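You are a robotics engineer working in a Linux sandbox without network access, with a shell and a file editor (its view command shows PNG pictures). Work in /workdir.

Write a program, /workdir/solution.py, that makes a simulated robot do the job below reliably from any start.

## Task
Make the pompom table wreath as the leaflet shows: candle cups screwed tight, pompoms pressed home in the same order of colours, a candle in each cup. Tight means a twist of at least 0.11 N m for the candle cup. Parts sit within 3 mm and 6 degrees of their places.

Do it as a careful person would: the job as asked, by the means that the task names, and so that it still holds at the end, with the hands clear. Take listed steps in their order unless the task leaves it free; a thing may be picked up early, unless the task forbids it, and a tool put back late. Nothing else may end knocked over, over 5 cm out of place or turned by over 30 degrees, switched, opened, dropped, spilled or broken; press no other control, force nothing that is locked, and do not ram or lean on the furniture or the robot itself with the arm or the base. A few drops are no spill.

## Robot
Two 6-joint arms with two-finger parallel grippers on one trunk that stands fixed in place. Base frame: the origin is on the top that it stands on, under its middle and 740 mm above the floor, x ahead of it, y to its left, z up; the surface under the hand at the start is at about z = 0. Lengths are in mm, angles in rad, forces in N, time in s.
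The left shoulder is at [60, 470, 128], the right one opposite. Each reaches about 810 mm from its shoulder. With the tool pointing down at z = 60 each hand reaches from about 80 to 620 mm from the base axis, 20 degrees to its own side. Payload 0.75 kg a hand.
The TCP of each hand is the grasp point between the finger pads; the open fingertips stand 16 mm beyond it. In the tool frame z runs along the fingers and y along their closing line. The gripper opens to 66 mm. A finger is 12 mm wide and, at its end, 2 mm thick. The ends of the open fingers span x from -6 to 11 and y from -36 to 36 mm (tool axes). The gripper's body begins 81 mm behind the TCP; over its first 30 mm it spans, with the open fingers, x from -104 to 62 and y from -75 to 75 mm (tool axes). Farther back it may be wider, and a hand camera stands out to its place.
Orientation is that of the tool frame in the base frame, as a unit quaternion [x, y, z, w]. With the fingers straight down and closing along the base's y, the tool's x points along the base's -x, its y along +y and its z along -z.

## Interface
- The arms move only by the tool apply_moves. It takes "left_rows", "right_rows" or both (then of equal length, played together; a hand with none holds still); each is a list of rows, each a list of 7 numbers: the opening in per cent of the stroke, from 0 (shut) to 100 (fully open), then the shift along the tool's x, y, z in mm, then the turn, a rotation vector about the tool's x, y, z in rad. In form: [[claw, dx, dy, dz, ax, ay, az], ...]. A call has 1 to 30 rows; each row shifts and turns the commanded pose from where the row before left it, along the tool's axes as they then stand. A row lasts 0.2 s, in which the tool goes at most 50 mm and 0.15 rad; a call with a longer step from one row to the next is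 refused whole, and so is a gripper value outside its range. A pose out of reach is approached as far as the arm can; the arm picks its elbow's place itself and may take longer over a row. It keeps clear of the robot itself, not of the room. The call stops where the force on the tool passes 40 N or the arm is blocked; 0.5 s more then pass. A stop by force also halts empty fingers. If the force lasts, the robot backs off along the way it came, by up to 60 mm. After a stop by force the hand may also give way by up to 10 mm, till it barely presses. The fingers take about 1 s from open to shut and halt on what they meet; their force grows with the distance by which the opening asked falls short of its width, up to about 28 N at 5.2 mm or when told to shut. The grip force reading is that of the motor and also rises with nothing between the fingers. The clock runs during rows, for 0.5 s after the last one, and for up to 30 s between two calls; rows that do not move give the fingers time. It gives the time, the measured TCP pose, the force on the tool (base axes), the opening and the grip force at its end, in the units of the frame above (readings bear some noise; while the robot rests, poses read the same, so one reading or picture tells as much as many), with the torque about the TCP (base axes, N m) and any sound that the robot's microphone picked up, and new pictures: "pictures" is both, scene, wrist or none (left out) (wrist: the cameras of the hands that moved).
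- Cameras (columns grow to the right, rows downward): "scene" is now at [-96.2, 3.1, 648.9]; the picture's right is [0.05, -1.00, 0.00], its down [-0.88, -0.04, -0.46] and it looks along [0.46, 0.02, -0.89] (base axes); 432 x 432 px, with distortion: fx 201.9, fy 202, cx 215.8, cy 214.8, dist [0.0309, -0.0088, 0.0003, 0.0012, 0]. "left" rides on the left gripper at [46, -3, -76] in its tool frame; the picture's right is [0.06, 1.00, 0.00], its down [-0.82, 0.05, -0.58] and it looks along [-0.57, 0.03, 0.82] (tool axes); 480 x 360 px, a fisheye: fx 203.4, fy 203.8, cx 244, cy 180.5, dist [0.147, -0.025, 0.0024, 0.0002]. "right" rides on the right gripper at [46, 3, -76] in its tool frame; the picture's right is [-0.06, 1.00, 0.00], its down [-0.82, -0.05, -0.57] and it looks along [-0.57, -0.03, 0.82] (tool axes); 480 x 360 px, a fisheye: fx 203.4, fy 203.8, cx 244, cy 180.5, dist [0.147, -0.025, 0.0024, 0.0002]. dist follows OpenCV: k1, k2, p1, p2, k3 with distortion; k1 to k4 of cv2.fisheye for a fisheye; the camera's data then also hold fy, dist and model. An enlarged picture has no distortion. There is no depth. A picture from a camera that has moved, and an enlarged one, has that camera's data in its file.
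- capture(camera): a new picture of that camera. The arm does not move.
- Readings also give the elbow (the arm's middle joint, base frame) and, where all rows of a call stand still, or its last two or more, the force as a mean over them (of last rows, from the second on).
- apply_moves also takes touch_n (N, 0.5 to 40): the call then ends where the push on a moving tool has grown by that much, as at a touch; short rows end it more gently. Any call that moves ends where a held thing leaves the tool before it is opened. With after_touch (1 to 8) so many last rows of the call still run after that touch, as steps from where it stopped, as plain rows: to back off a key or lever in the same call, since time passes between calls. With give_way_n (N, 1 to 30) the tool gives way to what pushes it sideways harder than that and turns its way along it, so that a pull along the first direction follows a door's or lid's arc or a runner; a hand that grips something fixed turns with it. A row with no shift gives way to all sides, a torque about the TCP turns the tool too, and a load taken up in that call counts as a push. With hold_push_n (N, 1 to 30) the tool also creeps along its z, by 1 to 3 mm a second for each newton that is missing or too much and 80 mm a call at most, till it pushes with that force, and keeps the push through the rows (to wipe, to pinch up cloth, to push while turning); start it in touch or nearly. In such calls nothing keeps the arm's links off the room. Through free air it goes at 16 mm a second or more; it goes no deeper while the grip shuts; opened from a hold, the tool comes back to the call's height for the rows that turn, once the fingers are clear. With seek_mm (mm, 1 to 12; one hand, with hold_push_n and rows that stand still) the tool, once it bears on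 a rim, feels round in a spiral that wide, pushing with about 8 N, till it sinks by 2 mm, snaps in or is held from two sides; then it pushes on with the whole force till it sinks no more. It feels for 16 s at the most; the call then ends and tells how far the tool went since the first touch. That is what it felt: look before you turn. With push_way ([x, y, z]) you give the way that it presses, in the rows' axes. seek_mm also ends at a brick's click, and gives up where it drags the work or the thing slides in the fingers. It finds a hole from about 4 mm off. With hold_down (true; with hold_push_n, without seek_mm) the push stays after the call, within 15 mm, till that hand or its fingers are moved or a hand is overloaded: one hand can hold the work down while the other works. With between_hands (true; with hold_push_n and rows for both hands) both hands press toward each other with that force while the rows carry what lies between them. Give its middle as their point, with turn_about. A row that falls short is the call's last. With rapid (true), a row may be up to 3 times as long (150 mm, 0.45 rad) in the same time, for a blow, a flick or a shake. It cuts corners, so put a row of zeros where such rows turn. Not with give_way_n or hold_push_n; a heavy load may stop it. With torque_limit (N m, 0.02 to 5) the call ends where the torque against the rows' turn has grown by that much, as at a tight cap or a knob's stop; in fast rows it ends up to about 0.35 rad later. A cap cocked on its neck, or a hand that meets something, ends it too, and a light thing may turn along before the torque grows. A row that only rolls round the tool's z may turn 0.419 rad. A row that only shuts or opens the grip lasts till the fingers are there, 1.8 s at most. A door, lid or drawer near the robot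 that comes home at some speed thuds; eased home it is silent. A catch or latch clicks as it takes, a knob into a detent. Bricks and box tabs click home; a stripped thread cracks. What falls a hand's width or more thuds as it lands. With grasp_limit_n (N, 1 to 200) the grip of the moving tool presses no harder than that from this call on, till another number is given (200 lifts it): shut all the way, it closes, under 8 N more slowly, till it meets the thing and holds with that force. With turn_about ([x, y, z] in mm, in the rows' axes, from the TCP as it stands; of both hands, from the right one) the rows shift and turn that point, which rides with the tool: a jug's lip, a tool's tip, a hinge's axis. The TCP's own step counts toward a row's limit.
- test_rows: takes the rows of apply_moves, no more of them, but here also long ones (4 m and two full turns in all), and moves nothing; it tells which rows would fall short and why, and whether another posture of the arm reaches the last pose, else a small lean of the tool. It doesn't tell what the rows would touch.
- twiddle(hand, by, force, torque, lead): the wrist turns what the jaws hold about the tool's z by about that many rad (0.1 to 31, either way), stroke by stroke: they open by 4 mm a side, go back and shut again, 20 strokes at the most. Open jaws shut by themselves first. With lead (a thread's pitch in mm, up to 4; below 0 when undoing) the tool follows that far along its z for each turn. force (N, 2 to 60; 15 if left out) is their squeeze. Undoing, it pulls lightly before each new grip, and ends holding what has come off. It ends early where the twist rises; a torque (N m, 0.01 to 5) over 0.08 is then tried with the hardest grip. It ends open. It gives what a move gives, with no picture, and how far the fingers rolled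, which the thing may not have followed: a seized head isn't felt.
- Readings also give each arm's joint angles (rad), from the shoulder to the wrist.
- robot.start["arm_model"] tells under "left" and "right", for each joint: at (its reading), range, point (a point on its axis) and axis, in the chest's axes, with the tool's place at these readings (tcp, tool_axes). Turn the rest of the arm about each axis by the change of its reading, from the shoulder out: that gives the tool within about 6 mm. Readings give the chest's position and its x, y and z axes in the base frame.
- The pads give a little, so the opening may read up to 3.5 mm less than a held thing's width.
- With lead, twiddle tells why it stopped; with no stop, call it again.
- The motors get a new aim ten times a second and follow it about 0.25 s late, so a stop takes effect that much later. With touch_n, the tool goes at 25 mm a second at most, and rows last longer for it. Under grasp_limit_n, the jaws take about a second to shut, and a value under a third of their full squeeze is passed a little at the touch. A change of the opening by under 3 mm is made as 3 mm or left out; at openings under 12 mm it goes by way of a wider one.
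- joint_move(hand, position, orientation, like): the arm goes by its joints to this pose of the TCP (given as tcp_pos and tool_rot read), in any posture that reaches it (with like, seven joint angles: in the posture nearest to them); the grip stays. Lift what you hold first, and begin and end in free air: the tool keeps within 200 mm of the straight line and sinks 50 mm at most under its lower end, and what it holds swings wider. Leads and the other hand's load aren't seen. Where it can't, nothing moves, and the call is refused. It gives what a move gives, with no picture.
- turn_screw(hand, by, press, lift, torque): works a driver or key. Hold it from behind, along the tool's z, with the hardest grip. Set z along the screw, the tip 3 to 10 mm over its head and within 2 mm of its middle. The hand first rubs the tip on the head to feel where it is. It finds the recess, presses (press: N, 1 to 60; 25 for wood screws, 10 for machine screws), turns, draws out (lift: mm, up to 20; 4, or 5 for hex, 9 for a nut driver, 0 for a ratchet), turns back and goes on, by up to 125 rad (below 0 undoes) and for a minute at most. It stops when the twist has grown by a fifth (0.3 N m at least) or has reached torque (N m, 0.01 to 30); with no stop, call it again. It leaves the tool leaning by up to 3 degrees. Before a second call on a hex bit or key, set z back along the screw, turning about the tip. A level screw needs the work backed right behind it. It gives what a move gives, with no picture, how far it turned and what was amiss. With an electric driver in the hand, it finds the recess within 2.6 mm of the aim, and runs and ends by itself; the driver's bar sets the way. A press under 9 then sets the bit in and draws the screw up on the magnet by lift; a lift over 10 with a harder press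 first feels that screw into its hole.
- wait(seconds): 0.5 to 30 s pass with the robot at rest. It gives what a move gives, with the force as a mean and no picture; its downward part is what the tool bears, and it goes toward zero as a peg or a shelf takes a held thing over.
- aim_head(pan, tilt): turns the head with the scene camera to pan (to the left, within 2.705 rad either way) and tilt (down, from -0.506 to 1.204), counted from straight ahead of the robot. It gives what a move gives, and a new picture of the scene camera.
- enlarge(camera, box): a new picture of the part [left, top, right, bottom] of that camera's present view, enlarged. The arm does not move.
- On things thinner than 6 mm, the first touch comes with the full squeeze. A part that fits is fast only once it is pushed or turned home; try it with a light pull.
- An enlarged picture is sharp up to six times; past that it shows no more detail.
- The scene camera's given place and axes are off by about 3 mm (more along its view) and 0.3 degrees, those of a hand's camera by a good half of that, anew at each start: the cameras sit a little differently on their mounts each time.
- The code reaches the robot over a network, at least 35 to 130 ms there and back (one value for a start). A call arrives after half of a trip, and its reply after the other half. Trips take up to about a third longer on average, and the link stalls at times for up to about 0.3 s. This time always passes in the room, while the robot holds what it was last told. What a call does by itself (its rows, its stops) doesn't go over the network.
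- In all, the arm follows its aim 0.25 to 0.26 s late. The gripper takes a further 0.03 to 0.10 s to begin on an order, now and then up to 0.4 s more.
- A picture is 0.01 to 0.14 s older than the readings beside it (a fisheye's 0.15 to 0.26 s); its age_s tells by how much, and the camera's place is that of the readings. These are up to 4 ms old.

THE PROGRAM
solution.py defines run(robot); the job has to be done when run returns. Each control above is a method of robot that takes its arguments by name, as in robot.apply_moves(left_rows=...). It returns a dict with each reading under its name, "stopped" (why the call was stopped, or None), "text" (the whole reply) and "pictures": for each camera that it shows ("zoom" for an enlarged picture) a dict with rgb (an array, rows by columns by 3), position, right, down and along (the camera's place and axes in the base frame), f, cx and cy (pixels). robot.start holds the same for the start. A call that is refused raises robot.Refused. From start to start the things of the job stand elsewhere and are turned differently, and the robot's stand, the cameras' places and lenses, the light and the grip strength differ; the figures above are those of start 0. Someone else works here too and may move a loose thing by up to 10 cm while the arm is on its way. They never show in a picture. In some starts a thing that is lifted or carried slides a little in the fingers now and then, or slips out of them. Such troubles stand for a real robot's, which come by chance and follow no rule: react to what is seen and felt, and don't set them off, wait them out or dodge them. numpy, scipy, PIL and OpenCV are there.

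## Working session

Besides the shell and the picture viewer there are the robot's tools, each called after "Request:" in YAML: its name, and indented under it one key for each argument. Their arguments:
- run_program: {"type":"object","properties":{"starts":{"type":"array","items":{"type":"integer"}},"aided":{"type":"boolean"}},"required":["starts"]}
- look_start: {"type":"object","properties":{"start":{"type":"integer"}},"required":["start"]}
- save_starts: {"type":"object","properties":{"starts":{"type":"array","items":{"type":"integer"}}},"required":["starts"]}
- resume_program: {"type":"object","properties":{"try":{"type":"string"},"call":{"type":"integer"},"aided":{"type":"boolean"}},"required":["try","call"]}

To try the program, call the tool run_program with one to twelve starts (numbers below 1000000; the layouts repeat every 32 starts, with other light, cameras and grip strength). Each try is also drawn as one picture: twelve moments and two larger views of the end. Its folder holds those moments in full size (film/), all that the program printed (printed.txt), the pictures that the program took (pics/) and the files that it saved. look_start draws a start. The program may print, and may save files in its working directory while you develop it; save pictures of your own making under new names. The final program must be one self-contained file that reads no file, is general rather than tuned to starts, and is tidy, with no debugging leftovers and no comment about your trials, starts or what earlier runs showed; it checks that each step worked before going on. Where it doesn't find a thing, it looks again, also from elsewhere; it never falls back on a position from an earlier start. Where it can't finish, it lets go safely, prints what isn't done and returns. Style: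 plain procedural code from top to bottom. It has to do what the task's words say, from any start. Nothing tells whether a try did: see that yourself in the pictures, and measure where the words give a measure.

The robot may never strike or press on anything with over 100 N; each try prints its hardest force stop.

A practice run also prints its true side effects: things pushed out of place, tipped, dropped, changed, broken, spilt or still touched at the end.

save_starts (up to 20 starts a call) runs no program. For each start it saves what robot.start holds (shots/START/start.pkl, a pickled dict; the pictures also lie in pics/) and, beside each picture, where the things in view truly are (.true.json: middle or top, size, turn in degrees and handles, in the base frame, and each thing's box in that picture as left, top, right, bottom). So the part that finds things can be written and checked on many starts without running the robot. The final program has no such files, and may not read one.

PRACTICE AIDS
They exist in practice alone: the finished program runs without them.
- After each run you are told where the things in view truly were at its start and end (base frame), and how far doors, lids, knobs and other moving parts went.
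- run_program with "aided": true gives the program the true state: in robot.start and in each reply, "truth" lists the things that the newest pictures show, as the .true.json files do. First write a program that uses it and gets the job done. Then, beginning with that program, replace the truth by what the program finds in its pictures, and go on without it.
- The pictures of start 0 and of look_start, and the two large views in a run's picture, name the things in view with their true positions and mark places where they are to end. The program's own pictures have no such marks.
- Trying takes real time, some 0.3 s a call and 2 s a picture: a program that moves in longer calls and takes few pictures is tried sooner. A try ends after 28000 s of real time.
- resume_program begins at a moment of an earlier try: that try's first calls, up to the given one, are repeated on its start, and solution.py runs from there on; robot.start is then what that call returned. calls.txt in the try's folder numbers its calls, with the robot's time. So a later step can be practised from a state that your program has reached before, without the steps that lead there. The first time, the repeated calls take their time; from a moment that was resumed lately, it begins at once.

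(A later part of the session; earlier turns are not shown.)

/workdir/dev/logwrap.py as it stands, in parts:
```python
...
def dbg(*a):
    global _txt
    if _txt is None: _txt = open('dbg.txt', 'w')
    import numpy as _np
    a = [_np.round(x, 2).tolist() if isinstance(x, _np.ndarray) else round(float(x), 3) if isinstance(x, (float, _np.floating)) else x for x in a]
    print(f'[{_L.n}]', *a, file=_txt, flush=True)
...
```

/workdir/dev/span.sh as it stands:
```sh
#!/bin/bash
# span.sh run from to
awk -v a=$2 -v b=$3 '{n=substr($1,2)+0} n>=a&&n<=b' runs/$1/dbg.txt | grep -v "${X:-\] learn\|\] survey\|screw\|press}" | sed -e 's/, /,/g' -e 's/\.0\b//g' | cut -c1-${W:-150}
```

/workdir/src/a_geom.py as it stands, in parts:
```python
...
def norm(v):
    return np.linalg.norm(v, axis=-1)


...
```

```bash
cd /workdir && grep -m1 "survey" runs/021_start53/dbg.txt | grep -o "gre([^)]*)"; for a in "38 325 365" "42 545 590" "73 535 585"; do set -- $a; echo "== $1"; X='axis\|learn\|screw\|ring match\|survey\|close\|sight\|lifted' W=150 dev/span.sh 021_start$1 $2 $3 | head -32; done
```

```text
gre(-115.1,-280.4,49.8 c2.0)
gre(-40.1,-205.4,49.8 c2.0)
gre(-114.8,205.4,49.9 c2.0)
gre(-166.4,270.5,30.4 T90/-93 c1.8)
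== 38
[326] load green 1 [2.44,0,3.41] [3.73,0.19,0.2]
[326] DELIVER left green 7 2.143
[329] mouth [0.05,-0.07,-0] gre(-115.8,37.4,110.7 T9/37 c0) TRUE(-118,36,103 T20/183) [0.38,0.57]
[333] feel [0.07,0.4,-3.74] [0.9,-0.6,6.2]
[334] in [1.38,0.96,-4.87] [0,0,0]
[335] in [6.58,5.2,-9.26] [0.07,-0.08,0]
[339] stands 0.775 [6.71,5.74,-3.03] False TRUE(-109,46,48 T58/211)
[342] press [7.24,5.67,-2.54] [2.1,1.4,15.5] False
[343] press [6.74,5.97,-2.7] [0.9,1.1,18.5] False
[345] FASTENED green 7 False 551.2
[345] TROUBLE the green part didn't go home
[359] PICK left gre(-91.5,38.9,52.3 T79/-157 c1.9) 5.436 True 40 0.389 0
[363] refine 1 gre(-91.7,39.3,52.2 T58/-153 c1.9) TRUE(-99,36,49 T67/215)
== 42
[548] feel [1.82,0.95,-0.71] [1.3,1.6,8.3]
[549] in [1.23,1.73,-1.11] [0,0,0]
[550] in [1.47,1.69,-1.98] [-0.1,-0.04,0]
[551] in [0.52,4.67,-1.49] [0.1,0.04,0]
[552] in [0.96,2.18,-1.97] [-0.03,0.07,0]
[553] in [1.32,3.16,-2.62] [0.03,-0.07,0]
[554] out [1.09,1.21,9.88]
[558] feel [1.01,-0.72,-2.85] [0.9,1.5,7.2]
[559] in [0.02,3.04,-3.56] [0,0,0]
[560] in [-0.56,2.22,-5.09] [-0.1,-0.04,0]
[561] in [-1.27,5,-3.59] [0.1,0.04,0]
[562] in [-1.09,1.27,-5.7] [-0.03,0.07,0]
[563] in [-1.5,2.89,-6.62] [-0.03,0.07,0]
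[564] in [-0.63,4.4,-8.71] [0.03,-0.07,0]
[565] in [-1.03,3.35,-9.47] [0.03,-0.07,0]
[569] stands 0.875 [-11.55,9.25,-1.34] False TRUE(-129,5,48 T63/142)
[569] FASTENED red 8 False 936.6
[569] TROUBLE the red part didn't go home
[587] PICK left red(-132,11.5,52.3 T91/105 c2) 6.775 False 80 -0.199 0
== 73
[537] grip 40.7 True 56 [-0.41,0.52,-0.3]
[541] load red 1 [2.73,-0,2.88] [3.82,0.71,3.61]
[541] DELIVER left red 8 1.01
[544] mouth [0.01,-0.01,0] red(-122.2,-10,109.7 T10/81 c0) TRUE(-123,-12,102 T21/219) [-0.01,0.85]
[548] feel [0.3,1.65,-4.09] [1.2,0.4,5.9]
[549] in [1.54,3.68,-6.9] [0,0,0]
[550] in [2.31,2.66,-8.43] [0,0,0]
[551] in [3.33,4.19,-8.11] [0.11,-0.02,0]
[552] in [-6.69,-1.47,-11.72] [-0.11,0.02,0]
[556] stands 0.729 [-7.15,4.96,-3.15] False TRUE(-128,-2,49 T68/244)
[561] press [-3.77,2.88,-2.55] [-2.7,0.5,14.8] False
[562] press [-3.62,3.73,-2.75] [-3.8,3.4,21.3] False
[564] FASTENED red 8 False 931.1
[564] TROUBLE the red part didn't go home
[578] PICK left red(-135,4.5,52.2 T90/109 c2) 6.727 False 80 -0.199 0
[582] refine 1 red(-134.4,3.5,52.4 T92/92 c2) TRUE(-135,-3,49 T67/231)
```

```bash
cd /workdir && python - <<'EOF'
import re,glob,numpy as np
ok=[];bad=[]
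for d in glob.glob('/workdir/runs/01[79]_start*')+glob.glob('/workdir/runs/021_start*'):
    last=None
    for l in open(d+'/dbg.txt'):
        m=re.search(r'stands ([\d.]+) (\[[^\]]*\])',l)
        if m: last=(float(m.group(1)),np.array(eval(m.group(2))))
        m=re.search(r'FASTENED (green|red|silver) \d+ (\w+)',l)
        if m and last: (ok if m.group(2)=='True' else bad).append((round(np.linalg.norm(last[1][:2]),1),last[1][2],last[0])); last=None
print(len(ok),sorted(ok)[-8:]); print(sorted(bad))
EOF
for a in "34 345 356" "34 415 450" "63 262 330"; do set -- $a; echo "== $1"; X='axis\|learn\|ring match\|survey\|sight\|lifted' W=150 dev/span.sh 021_start$1 $2 $3 | head -44; done
```

```text
429 [(np.float64(2.9), np.float64(-0.85), 1.0), (np.float64(3.1), np.float64(-1.34), 1.0), (np.float64(3.2), np.float64(-0.96), 1.0), (np.float64(3.4), np.float64(-1.82), 1.0), (np.float64(3.5), np.float64(-1.05), 1.0), (np.float64(3.5), np.float64(2.21), 0.883), (np.float64(3.8), np.float64(-1.65), 1.0), (np.float64(3.8), np.float64(-0.65), 0.878)]
[(np.float64(0.0), np.float64(0.0), 0.0), (np.float64(8.7), np.float64(-3.15), 0.729), (np.float64(8.8), np.float64(-3.03), 0.775), (np.float64(14.8), np.float64(-1.34), 0.875)]
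== 34
[345] screw 18.774 0.24 None [-0.18,0.66,-1.13]
[346] screw 18.833 0.29 None [-0.03,0.74,-1.17]
[350] FASTENED cup 14 True 536.8
[351] PICK left gre(-107.6,181.8,49.3 T67/-177 c2) 0.444 True 40 0 0
[354] TROUBLE the green part isn't where it was seen
== 34
[416] close [0.22,3.02,-1.22] [3.66,2.34,-7.48,1.85,0.97,-0.47]
[417] close [0.21,-0.68,-0.51] [-0.91,-3.98,4.7,0.17,-3.08,-1.12]
[418] press [-0.84,0.34,-0.84] [1.5,-1.8,13.6] True
[418] press [-0.84,0.34,-0.84] [1.5,-1.8,13.6] True
[419] FASTENED green 3 True 636.3
[419] PICK left gre(-315.6,-2.1,21.2 T65/83 c1.8) 11.932 False -72 0.605 0
[419] way -10.926
[424] refine 1 gre(-315.6,-2.6,21.4 T65/83 c1.8) TRUE(-315,5,18 T68/243)
[426] close [0.18,1.03,-35.81] [0.82,-60.02,-32.69,-19.66,72.88,63.95]
[426] TROUBLE the hand is blocked
[443] PICK right gre(-40.1,-205.5,49.7 c2) 12.157 True 32 0 0
[447] refine 1 gre(-39.4,-204.9,50 c2) TRUE(-40,-205,42 T0/0)
[449] close [0.62,-0.56,0.72] [0.19,0.63,0.91,3.15,-3.99,-4.25]
[450] grip 41.4 True 32 [-0.6,0.55,-0.72]
== 63
[262] load cup 0.966 [-1.21,0.35,5.32] [-1.35,0.45,5.47]
[262] DELIVER right cup 14 0.33
[265] mouth [0,0,10] cup(83.4,-82.5,80.9 c0) TRUE(82,-82,82 T1/122) [-0.95,0.31]
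[267] close [0.27,0.53,-0.44] [-0.48,-6.61,11.12,0.47,-6.23,0.43]
[268] feel [1.26,0.64,-3.88] [2.4,0.3,3.5]
[269] feel [1.52,-0.22,-8.22]
[270] screw 1.891 0.05 None [0.66,0.05,-0.26]
[273] close [-0.57,-1.56,-4.12] [1.84,4.1,-21.59,-1.76,13.72,-0.14]
[274] close [-3.05,-1.1,-0.94] [-1.77,1.67,-6.26,-1.75,-8.58,5.34]
[275] close [1.99,-0.27,-0.24] [1.97,-8.98,16.33,2.38,-8.03,-0.93]
[277] screw 7.649 0.05 None [-0.7,-1.92,-1.39]
[280] close [0.91,1.79,5.42] [-0.83,-3.49,24.78,-0.72,-15.85,-5.8]
[281] close [0.3,0.57,-1.74] [-0.78,-4.59,2.98,1.34,1.64,0.59]
[282] close [1.06,-0.39,3.61] [2.7,15.48,-17.53,-2.57,15.16,2.39]
[284] screw 13.4 0.02 None [0.01,-0.72,-4.85]
[287] close [0.19,1.58,7.52] [-2.54,1.84,21.6,2.36,-17.79,-4.98]
[288] close [-1.27,-1.01,-6.57] [0.39,-6.3,-9.84,-1.99,4.58,-1.22]
[289] close [-0.06,0.92,-3.31] [-2.23,-2.79,-5.72,2.91,10.15,1.54]
[290] TROUBLE the grip missed the cup
[315] screw 3.292 0.05 None [0.51,1.16,-0.96]
[318] close [1.48,0.96,4.69] [0.09,5.54,5.58,1.84,-0.36,0.03]
[319] close [0.52,-0.2,0.25] [1.35,0.47,-0.04,-1.11,0.97,1.84]
[321] screw 5.522 -0.15 stop [0.01,0.03,-0.55]
[322] screw 5.699 0.23 None [-0.03,-0.04,-0.54]
[323] screw 5.755 0.25 None [-0.14,-0.03,-0.5]
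[324] screw 5.817 0.26 None [-0.17,0.06,-0.55]
[325] screw 5.872 0.36 None [-0.2,0.04,-0.47]
[329] FASTENED cup 14 True 504.3
[330] PICK left gre(-109.1,314.8,43.2 T90/-28 c2) 10.219 False 112 -0.605 0
```

```bash
cd /workdir && ls && cat mk.sh && wc -l src/*.py && cat src/g_act.py
```

```text
cviews.pkl
dev
fric.pkl
la.pkl
lb.pkl
loads.pkl
mk.sh
pics
runs
shots
solution.py
src
src_old1
src_old2
src_old3
start0
t1.py
t10.py
t11.py
t2.py
t3.py
t4.py
t5.py
t6.py
t7.py
t8.py
t9.py
t_list.py
v
#!/bin/bash
# usage: mk.sh extra files...
cat src/*.py "$@" dev/logwrap.py > solution.py
   182 src/a_geom.py
   204 src/b_move.py
   221 src/c_calib.py
   411 src/d_see.py
   271 src/e_plan.py
   282 src/f_find.py
   505 src/g_act.py
  2076 total
# ---------------------------------------------------------------------------------------------------------------------
# The work itself.

THREAD = 6 * np.pi
TIGHT = 0.26
LAST_ROLL = 2.9
PATIENCE = 24
# How far a part's end goes into its place by hand: all the way, far enough to stop, and at the least.
DEPTHS = {"cup": (7, 5.5, 5.5), "candle": (26, 30, 16.5), "ball": (11, 9, 6.5)}
# Where a peg is tried round a hole, and how it is rocked there: along the camera's line of sight and across it.
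PECKS = 1.8 * np.array([[0, 0], [1, 0], [-1, 0], [0, 1], [0, -1], [2, 0], [-2, 0], [1, 1], [-1, -1], [1, -1], [-1, 1]])
ROCKS = np.array([[0, 0], [0, 0.11], [0, -0.11], [0.08, 0], [-0.08, 0]])


def choose_pick(world, things, place, arms):
    """The best plan to pick up one of these things, with less and less room to spare; None if there is none."""
    for world.least_gap in (0.0, -2.5, -5.0):
        plans = []
        for thing in things:
            for arm in arms:
                if thing.centre[1] * SIDE[arm.hand] > -110:
                    plan = plan_pick(world, arm, thing, place)
                    plan.cost += 12 * (arm.hand != hand_for(world, place, arm.hand)) + 3 * (thing.clarity < 1.0)
                    plans.append(plan)
        best = min(plans, key=lambda plan: plan.cost, default=None)
        if best is not None and np.isfinite(best.cost):
            return best
    return None


def hover_over(world, arm, plan, place):
    """Look at a thing from above till the plan suits what is seen; gives the plan as it is then."""
    for _ in range(4):
        thing = plan.thing
        dbg("PICK", arm.hand, describe(world, thing), plan.cost, plan.direct, slant_of(plan.load.axis), plan.load.axis[1], world.least_gap)
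        arm.claw = claw_for(OPENING[thing.kind] + world.least_gap)
        travel(world, arm, plan.frame, plan.tcp + HOVER[thing.kind] * UP)
        plan = choose_pick(world, [look_again(world, arm, thing)], place, [arm])
        if plan is None:
            raise Trouble(f"the {thing.kind} part can't be gripped where it lies")
        hover = joints_for(arm, plan.frame, plan.tcp + HOVER[thing.kind] * UP)
        if np.abs(hover - arm.q).max() < 0.45 and norm((plan.tcp - tool_pose(arm)[1])[:2]) < 25:
            break
    arm.claw = claw_for(OPENING[thing.kind] + world.least_gap)
    if np.abs(hover - arm.q).max() > 0.02:
        travel(world, arm, plan.frame, plan.tcp + HOVER[thing.kind] * UP)
    return plan


def grip_and_lift(world, arm, plan):
    thing = plan.thing
    go_straight(arm, plan.frame, plan.tcp + 4 * UP, 0.4)
    close_in(arm, plan.frame, plan.tcp, plan.load.centre, 1.2)
    frame, tcp = tool_pose(arm)
    set_claw(arm, 0)
    dbg("grip", arm.width, plan.direct, slant_of(plan.load.axis), tcp - plan.tcp)
    if abs(arm.width - WIDTH[thing.kind]) > 4.5:
        raise Trouble(f"the grip missed the {thing.kind} part")
    rise(arm, 27, 0.25)
    dbg("lifted", tool_pose(arm)[1] - tcp)
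    if tool_pose(arm)[1][2] < tcp[2] + 15:
        go_straight(arm, frame, tcp, 0.15)
        raise Trouble(f"the {thing.kind} part is stuck")
    forget(world, thing)
    arm.load = make_thing(thing.kind, frame.T @ (thing.centre - tcp) * [1, 0, 1], plan.load.axis)
    arm.misses = arm.blind = 0


def pick_up(world, plan, place):
    """Take a thing as planned. A grip that fails is noted, so that the next one is another."""
    arm = take_turn(world, plan.arm.hand)
    try:
        plan = hover_over(world, arm, plan, place)
        grip_and_lift(world, arm, plan)
    except Trouble:
        world.failures.append((plan.thing.centre.copy(), plan.frame))
        raise
    rise(arm, 35)


def in_the_way(world, kind, place):
    """The loose things that lie at a place on the ring."""
    seat = seat_of(world, kind, place)
    return [thing for thing in world.things if thing_gap(thing, seat.centre) < 33 and len(failures_at(world, thing)) < 3]


def on_the_brink(world):
    """The pompoms that lie so near the mat's edge that they may roll off the table."""
    middle, half, top = BLOCKS[0]
    return [thing for thing in world.things if thing.kind in COLOURS and thing.centre[2] > top + BALL - 3
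            and (half - np.abs(to_board(world, thing.centre)[:2] - middle)).min() < 3.5 and not failures_at(world, thing)]


def fetch(world, kind, place):
    """Pick up a part of this kind, or first a thing that is on the brink or in the way."""
    if missing(world, kind) > 0 and world.sweeps < 6:
        world.sweeps += 1
        sweep(world, kind)
    wanted = in_the_way(world, kind, place) or [thing for thing in world.things if thing.kind == kind]
    neighbours = [thing for thing in world.things if any(0 < thing_gap(thing, other.centre) < 65 for other in wanted)]
    for things in (on_the_brink(world), wanted, [thing for thing in neighbours if thing.kind != "candle"], neighbours):
        goal = place if all(thing.kind == kind for thing in things) else 0
        plan = choose_pick(world, things, goal, world.arms.values())
        if plan is not None:
            return pick_up(world, plan, goal)
    raise Trouble(f"no {kind} part is in reach")


def let_go(arm, height):
    set_claw(arm, arm.width + 14)
    arm.load = None
    rise(arm, height)


def put_down(world, arm, place):
    world.least_gap = -2.5
    plan = plan_rest(world, arm, arm.load, place)
    if not np.isfinite(plan.cost):
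        raise Trouble("no place to put the part down")
    dbg("REST", plan.cost, describe(world, plan.goal))
    travel(world, arm, plan.frame, plan.tcp + 60 * UP)
    go_straight(arm, plan.frame, plan.tcp + 8 * UP, 0.5)
    push_along(arm, plan.frame, np.zeros(3), [plan.tcp + z * UP for z in (5, 2, 0, -1, -1)], [0, 0, 0, 1, 1.5])
    plan.goal.clarity = 1.0
    world.things.append(plan.goal)
    let_go(arm, 60)


def find_mouth(world, view, kind, place):
    """Where the hole, stud or cup for this part is, as a hand's view shows it; None if it doesn't."""
    if kind in COLOURS and HOLES.index(place) in view["holes"]:
        return at_height(view, view["holes"][HOLES.index(place)], RING_TOP - CHAMFER) + CHAMFER * UP
    if kind == "cup" and sum(hole < len(HOLES) for hole in view["holes"]) >= 2:
        return mouth_of(world, kind, place)
    if kind == "candle":
        cup = seat_of(world, "cup", place)
        layers = [("rim", colour_map(view, "rim", cup.centre))]
        centre, _, share = fit_outline(view, layers, cup.centre, cup.axis, np.diag([8, 8, 0.1]), [])
        dbg("rim", share, centre - cup.centre)
        if share > 0.45:
            world.ring = world.ring + np.r_[(centre - cup.centre)[:2], 0]
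            return mouth_of(world, kind, place)
    return None


def depth_in(arm, mouth):
    return mouth[2] - place_of(arm, end_of(arm.load))[2]


def set_on(arm, frame, spot, force):
    """Lower the load's end onto a spot till it presses with this force or sinks in."""
    end = end_of(arm.load)
    close_in(arm, frame, spot - frame @ end + 4 * UP, end)
    push_along(arm, frame, end, [spot + z * UP for z in (2, 0.5, -1, -1, -1, -1)], force * np.array([0, 0, 0.15, 0.45, 0.75, 1]))
    dbg("feel", place_of(arm, end) - spot, arm.reply[arm.hand + "_force"])


def ease_in(arm, frame, mouth, swings):
    """Push the load's end on into a mouth, rocked by one swing after the other while it sticks; tells whether it is in."""
    end, (full, enough, least) = end_of(arm.load), DEPTHS.get(arm.load.kind, DEPTHS["ball"])
    spot = np.r_[place_of(arm, end)[:2], mouth[2]]
    for swing in swings:
        before = -np.inf
        while before + 2 < depth_in(arm, mouth) < enough:
            before = depth_in(arm, mouth)
            depths = np.linspace(before, full if before > 4.5 else before + 4, 4)[[0, 1, 2, 3, 3, 3]]
            push_along(arm, turn(swing) @ frame, end, spot - np.outer(depths, UP), [2, 2, 3, 3, 4, 4])
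            dbg("in", place_of(arm, end) - mouth, swing)
    return depth_in(arm, mouth) > least


def sticks_in(arm, frame, mouth):
    """Draw the load's end off a mouth. Where the ring comes along, set it down again and tell so."""
    end = end_of(arm.load)
    low = place_of(arm, end)
    push_along(arm, frame, end, np.linspace(low, np.r_[low[:2], mouth[2] + 11], 5), np.zeros(5))
    dbg("out", place_of(arm, end) - mouth)
    if depth_in(arm, mouth) < -6:
        return False
    push_along(arm, frame, end, np.linspace(place_of(arm, end), low - 3 * UP, 5), [0, 0, 2, 4, 4])
    return True


def circle_in(arm, frame, mouth):
    """Set a cup on its stud and feel round in growing circles; tells whether it went in."""
    set_on(arm, frame, mouth, 7)
    for radius in (2.3, 3.4, 4.5):
        if depth_in(arm, mouth) < 4.5:
            circle = [[radius * np.cos(a), radius * np.sin(a), -1] for a in np.linspace(0, 2 * np.pi, 10)]
            push_along(arm, frame, end_of(arm.load), mouth + np.array(circle + [[0, 0, -1]] * 3), [3.5] * 11 + [6, 7])
            dbg("feel", place_of(arm, end_of(arm.load)) - mouth)
    return depth_in(arm, mouth) > 4.5 and ease_in(arm, frame, mouth, np.zeros((1, 3)))


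def wobble_in(arm, frame, mouth):
    """Set a candle on its cup, swing it round its foot while it sticks and push it down; tells whether it is at the bottom."""
    angles = np.linspace(0, 4 * np.pi, 17)
    swings = ramp(np.minimum(angles, angles[::-1]), 0, 1.5)[:, None] * np.c_[np.cos(angles), np.sin(angles), 0 * angles]
    set_on(arm, frame, mouth, 7)
    for again in range(3):
        depth = max(depth_in(arm, mouth), 1)
        if again or depth < 7:
            spots = mouth - np.outer(np.linspace(depth, depth + 2, len(angles)), UP)
            push_along(arm, turn((0.08 if depth < 7 else 0.025) * swings) @ frame, end_of(arm.load), spots, np.full(len(angles), 5))
            dbg("feel", place_of(arm, end_of(arm.load)) - mouth)
        if depth_in(arm, mouth) > 2.5 and ease_in(arm, frame, mouth, np.zeros((1, 3))):
            return True
    return False


def peck_in(arm, frame, mouth):
    """Try a pompom's peg on and round its hole, never dragging it over the wood; tells whether it went in."""
    ahead = unit(frame @ (end_of(arm.load) - arm.mount) * [1, 1, 0])
    ways, level, jams = np.array([ahead, np.cross(UP, ahead)]), 0.0, 0
    for peck in PECKS @ ways:
        set_on(arm, frame, mouth + peck, 5)
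        if depth_in(arm, mouth) > level + 0.7:
            level, jams = min(depth_in(arm, mouth), 2.5), jams + 1
            if ease_in(arm, frame, mouth, ROCKS @ ways) or sticks_in(arm, frame, mouth):
                return True
            if jams == 2:
                break
        else:
            push_along(arm, frame, end_of(arm.load), [mouth + peck + z * UP for z in (1, 5)], [0, 0])
    return False


def deliver(world, arm, place):
    """Bring the load to its place and let it in; a load that is badly held is put down instead."""
    kind, world.least_gap = arm.load.kind, -2.5
    plan, tries = plan_delivery(world, arm, arm.load, place), 3 if kind == "candle" else 2
    if np.isfinite(plan.cost) and arm.misses < tries:
        show_load(world, arm, plan)
        arm.misses += 0 if measure_load(world, arm) else tries
        if kind == "cup" and np.isfinite(grip_cost(kind, arm.load.axis)):
            arm.load.axis = UP.copy()
        plan = plan_delivery(world, arm, arm.load, place)
    if not np.isfinite(plan.cost) or arm.misses >= tries or in_the_way(world, kind, place):
        return put_down(world, arm, place)
    dbg("DELIVER", arm.hand, kind, place, plan.cost)
    show_place(world, arm, plan, place)
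    mouth = find_mouth(world, look(world, arm), kind, place)
    if mouth is None:
        arm.blind += 1
        if arm.blind == 1:
            raise Trouble(f"the place for the {kind} part isn't where it was")
        mouth = mouth_of(world, kind, place)
    dbg("mouth", mouth - on_ring(world.ring, PLACES[place]), describe(world, load_in_room(arm)), true_near(world, load_in_room(arm).centre), plan.frame[:2, 0])
    tcp = mouth - plan.frame @ end_of(arm.load)
    if norm((tcp - tool_pose(arm)[1])[:2]) > 7 or norm(turn_between(tool_pose(arm)[0], plan.frame)) > 0.1:
        travel(world, arm, plan.frame, tcp + 24 * UP)
    go_straight(arm, plan.frame, tcp + 7 * UP, 0.15)
    arm.snapped, arm.misses = False, arm.misses + 1
    ring_touched(world)
    if {"cup": circle_in, "candle": wobble_in}.get(kind, peck_in)(arm, plan.frame, mouth):
        world.placed[kind, place], arm.load = arm, None
        return fasten(world, kind, place, True)
    rise(arm, 28, 0.15)
    rise(arm, 25)


def screw_tight(arm):
    """Screw the gripped cup down in strokes of the wrist, the last part in small steps, till its twist is high."""
    side, cup = SIDE[arm.hand], tool_pose(arm)[1] * [1, 1, 0] + (RING_TOP + 23) * UP
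    turned, twist, snug, wary = 0.0, 0.0, 0.0, 0.0
    while turned < THREAD + 9:
        room = LAST_ROLL + side * arm.q[5]
        if room < 0.25:
            set_claw(arm, 46)
            roll(arm, room - 2 * LAST_ROLL)
            frame = tool_pose(arm)[0]
            close_in(arm, turn(np.cross(frame[:, 2], -UP)) @ frame, cup, within=1.0)
            set_claw(arm, 0)
            if abs(arm.width - WIDTH["cup"]) > 4.5:
                raise Trouble("the grip missed the cup")
            continue
        before = arm.q[5]
        if twist < 0.11 and wary <= turned < THREAD - 1.3:
            roll(arm, min(room, THREAD - 1 - turned), 1.0, torque_limit=0.12)
        else:
            roll(arm, 0.22 if twist < 0.11 else 0.1 if twist < 0.17 else 0.06, 1.0)
        turned += side * (before - arm.q[5])
        twist = arm.reply[arm.hand + "_ft_torque"][2]
        wary = turned + 1.2 if arm.reply["stopped"] else wary
        snug += side * (before - arm.q[5]) * (twist > 0.17)
        dbg("screw", turned, twist, arm.reply["stopped"] and "stop", place_of(arm, np.zeros(3)) - cup)
        if twist > TIGHT or snug > 0.6:
            return True
    return False


def press_home(world, arm, kind, place):
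    """Press a pompom that stands in its hole down with the fingertips till it snaps in."""
    view, seat = look(world, arm), seat_of(world, kind, place)
    centre, _, share = fit_outline(view, edge_layers(view, kind, seat.centre, seat.axis), seat.centre, seat.axis, np.diag([8, 8, 3]), [])
    dbg("stands", share, centre - seat.centre, arm.snapped, true_near(world, centre))
    if share < 0.3 or norm((centre - seat.centre)[:2]) > 9:
        return False
    frames = tool_frame(np.arange(0, 6.2, 0.26)[:, None], [0.2, 0.45, 0.7]).reshape(-1, 3, 3)
    tip, top = np.array([7.0, 0.0, 16.0]), seat.centre + BALL * UP
    others = [thing for thing in all_things(world) if norm(thing.centre - seat.centre) > 1]
    costs = pose_costs(world, arm, frames, top - frames @ tip, 1 + frames[:, 2, 2], 13, 18, others)
    frame = frames[costs.argmin()]
    arm.claw = claw_for(13)
    lean = (centre - seat.centre) * [1, 1, 0] * ramp(norm((centre - seat.centre)[:2]), 2, 5)
    travel(world, arm, frame, top + lean - frame @ tip + 18 * UP)
    close_in(arm, frame, top + lean - frame @ tip + 10 * UP, tip, 1.5)
    push_along(arm, frame, tip, top + np.outer([7, 4, 2, 0, 0, 0, 0, 0], UP) + np.outer([1, 1, 1, 0.6, 0.2, 0, 0, 0], lean),
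               [0, 0, 1, 4, 9, 14, 17, 17])
    for force in (24, 30):
        dbg("press", place_of(arm, tip) - top, arm.reply[arm.hand + "_force"], arm.snapped)
        if not arm.snapped:
            push_along(arm, frame, tip, [top] * 3, [force - 3, force, force])
    push_along(arm, frame, tip, [top + z * UP for z in (0, 0, 3, 10, 22)], [10, 3, 0, 0, 0])
    return arm.snapped


def fasten(world, kind, place, in_hand):
    """Finish a part that is at its place, still in the hand or left there before."""
    arm = take_turn(world, world.placed[kind, place].hand)
    seat = seat_of(world, kind, place)
    if kind == "cup":
        if not in_hand:
            plan = plan_put(world, arm, make_thing(kind, 6.5 * UP, UP), seat, 28)
            arm.claw = claw_for(48)
            travel(world, arm, plan.frame, plan.tcp + 45 * UP)
            look(world, arm)
            go_straight(arm, plan.frame, seat_of(world, kind, place).centre + 8 * UP, 0.3)
            set_claw(arm, 0)
        worked = abs(arm.width - WIDTH[kind]) < 4.5 and screw_tight(arm)
        let_go(arm, 55)
        ring_touched(world)
        look(world, arm)
    elif kind == "candle":
        worked = True
        let_go(arm, 100)
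    else:
        if in_hand:
            let_go(arm, 50)
        else:
            look_from_above(world, arm, seat.centre)
        worked = press_home(world, arm, kind, place)
    dbg("FASTENED", kind, place, worked, arm.reply["clock"])
    if not worked:
        del world.placed[kind, place]
        raise Trouble(f"the {kind} part didn't go home")
    world.done.add((kind, place))


def ring_in_reach(world, kind, place):
    """Slide the ring by its band if it has strayed, or a little if a hand can't stand upright over this stud."""
    arm, home = world.arms[hand_for(world, place, "left")], np.r_[world.origin[:2], world.yaw]
    upright = joints_for(arm, tool_frame(0), on_ring(world.ring, PLACES[place]) + 22 * UP)[2] > STRAIGHT_ELBOW + 0.41
    if norm((world.ring - home) * [1, 1, 120]) < 48 and (upright or kind != "cup"):
        return
    shifts = [np.array([x, y, a]) for x in range(-24, 1, 4) for y in range(-24, 25, 4) for a in np.arange(-0.2, 0.21, 0.05)]
    shoulders = np.array([shoulder_of(hand_for(world, stud, None)) for stud in STUDS])

    def strain(shift):
        spans = norm((on_ring(home + shift, PLACES[STUDS]) - shoulders)[:, :2])
        return 6 * max(spans.max() - 562, 0) ** 2 + norm(shift * [1, 1, 120]) ** 2

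    goal = home + min(shifts, key=strain)
    angles = np.repeat(np.arange(0, 6.2, 0.196), 2)
    grips = np.c_[RING_RADIUS * np.cos(angles), RING_RADIUS * np.sin(angles), np.full(len(angles), RING_TOP + 2)]
    headings = angles + np.resize([np.pi / 2, -np.pi / 2], len(angles))
    take_turn(world, arm.hand)
    world.least_gap = 0.0
    strokes = norm(on_ring(goal, grips) - on_ring(world.ring, grips))
    costs = posture_cost(arm, joints_for(arm, tool_frame(headings + goal[2]), on_ring(goal, grips))) + 6 * (1 - strokes / (strokes.max() + 1))
    costs = pose_costs(world, arm, tool_frame(headings + world.ring[2]), on_ring(world.ring, grips), costs, STROKE, 60, all_things(world))
    if not np.isfinite(costs.min()):
        return
    grip, heading = grips[costs.argmin()], headings[costs.argmin()]
    dbg("DRAG", world.ring - home, goal - home, grip)
    arm.claw = 100.0
    travel(world, arm, tool_frame(heading + world.ring[2]), on_ring(world.ring, grip) + 60 * UP)
    look(world, arm)
    go_straight(arm, tool_frame(heading + world.ring[2]), on_ring(world.ring, grip), 0.3)
    set_claw(arm, 0)
    rings = np.linspace(world.ring, goal, 12)
    follow(arm, joints_for(arm, tool_frame(heading + rings[:, 2]), np.array([on_ring(ring, grip) for ring in rings])), 0.12)
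    world.ring, world.ring_spread = goal, np.diag([4.0, 4.0, 0.04]) ** 2
    let_go(arm, 70)
    look(world, arm)
    dbg("dragged", world.ring - home)


def work_on(world, kind, place):
    """Do the next thing toward having a part at this place."""
    holder = next((arm for arm in world.arms.values() if arm.load is not None), None)
    if (kind, place) in world.placed:
        fasten(world, kind, place, False)
    elif holder is None:
        ring_in_reach(world, kind, place)
        fetch(world, kind, place)
    elif holder.load.kind == kind:
        deliver(world, holder, place)
    else:
        put_down(world, holder, 0)


def back_off(world):
    """After trouble, free the hands and lift them; one that still holds its part keeps it."""
    for arm in world.arms.values():
        if arm.load is not None:
            set_claw(arm, 0)
            if abs(arm.width - WIDTH[arm.load.kind]) > 6:
                arm.load = None
        if arm.load is None and arm.claw == 0:
            set_claw(arm, max(arm.width + 14, 30))
        if not arm.parked and tool_pose(arm)[1][2] < 170:
            rise(arm, min(180 - tool_pose(arm)[1][2], 90), 0.3)


def check_candles(world):
    """Strike out the candles that the scene camera doesn't show standing in their cups."""
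    for arm in world.arms.values():
        park(world, arm)
    for place in [place for kind, place in world.placed if kind == "candle"]:
        candle = seat_of(world, "candle", place)
        wood = on_board(world, [-2, np.sign(PLACES[place, 1]) * 205, RACK_TOP])
        view = zoom_scene(world, np.concatenate([point + 30 * DIRECTIONS[::100] for point in (candle.centre, wood)]))
        if not shows_candle(view, candle, wood):
            dbg("STRUCK", place)
            world.done.discard(("candle", place))
            del world.placed["candle", place]
            world.upset = True


def clear_view(world):
    for arm in world.arms.values():
        sync_aim(arm)
        follow(arm, np.linspace(arm.q, joints_for(arm, *park_pose(arm)), 20))
        arm.parked = True


def get_ready(world):
    """Find the board and the parts, and let both arms learn their errors."""
    clear_view(world)
    for tilt in (None, 1.0, 1.15, 0.85):
        if tilt is not None:
            world.robot.aim_head(pan=0.0, tilt=tilt)
        if find_board(world):
            break
    else:
        raise Trouble("the ring was not found")
    survey(world)
    for arm in world.arms.values():
        calibrate(world, arm)
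    world.ready = True


def attempt(world, action, *arguments):
    """Try an action, taking stock anew if the one before ran into trouble; tells whether it went through."""
    try:
        if world.upset:
            back_off(world)
            if world.ready:
                survey(world)
            world.upset = False
        action(world, *arguments)
        return True
    except (Trouble, world.robot.Refused) as trouble:
        dbg("TROUBLE", trouble)
        world.upset, world.trouble = True, str(trouble)
        return False


def parts_left(world):
    return [(kind, place) for kind, places in STEPS.items() for place in places if (kind, place) not in world.done]


def make_wreath(world):
    """Work through the leaflet's steps in their order, till all are done or one part has had too many tries."""
    effort = {}
    while parts_left(world):
        part = parts_left(world)[0]
        effort[part] = effort.get(part, 0) + (1 if attempt(world, work_on, *part) else 2)
        if not parts_left(world):
            attempt(world, check_candles)
        elif effort[part] > PATIENCE and part not in world.done:
            if dev_give_up(world, part): continue
            return


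def clear_hands(world):
    for arm in world.arms.values():
        if arm.load is not None:
            put_down(world, arm, 0)
        park(world, arm)


def run(robot):
    world = SimpleNamespace(robot=robot, arms={hand: make_arm(robot, hand) for hand in ("right", "left")}, things=[],
                            placed={}, done=set(), failures=[], sweeps=0, least_gap=0.0, ready=False, upset=False, trouble="")
    dbg(dev_steps(world))
    if any(attempt(world, get_ready) for _ in range(3)):
        make_wreath(world)
        any(attempt(world, clear_hands) for _ in range(3))
    if parts_left(world):
        print("Not done:", ", ".join(f"{kind} at place {place}" for kind, place in parts_left(world)))
        print("Last trouble:", world.trouble)
    else:
        print("The wreath is done.")
```

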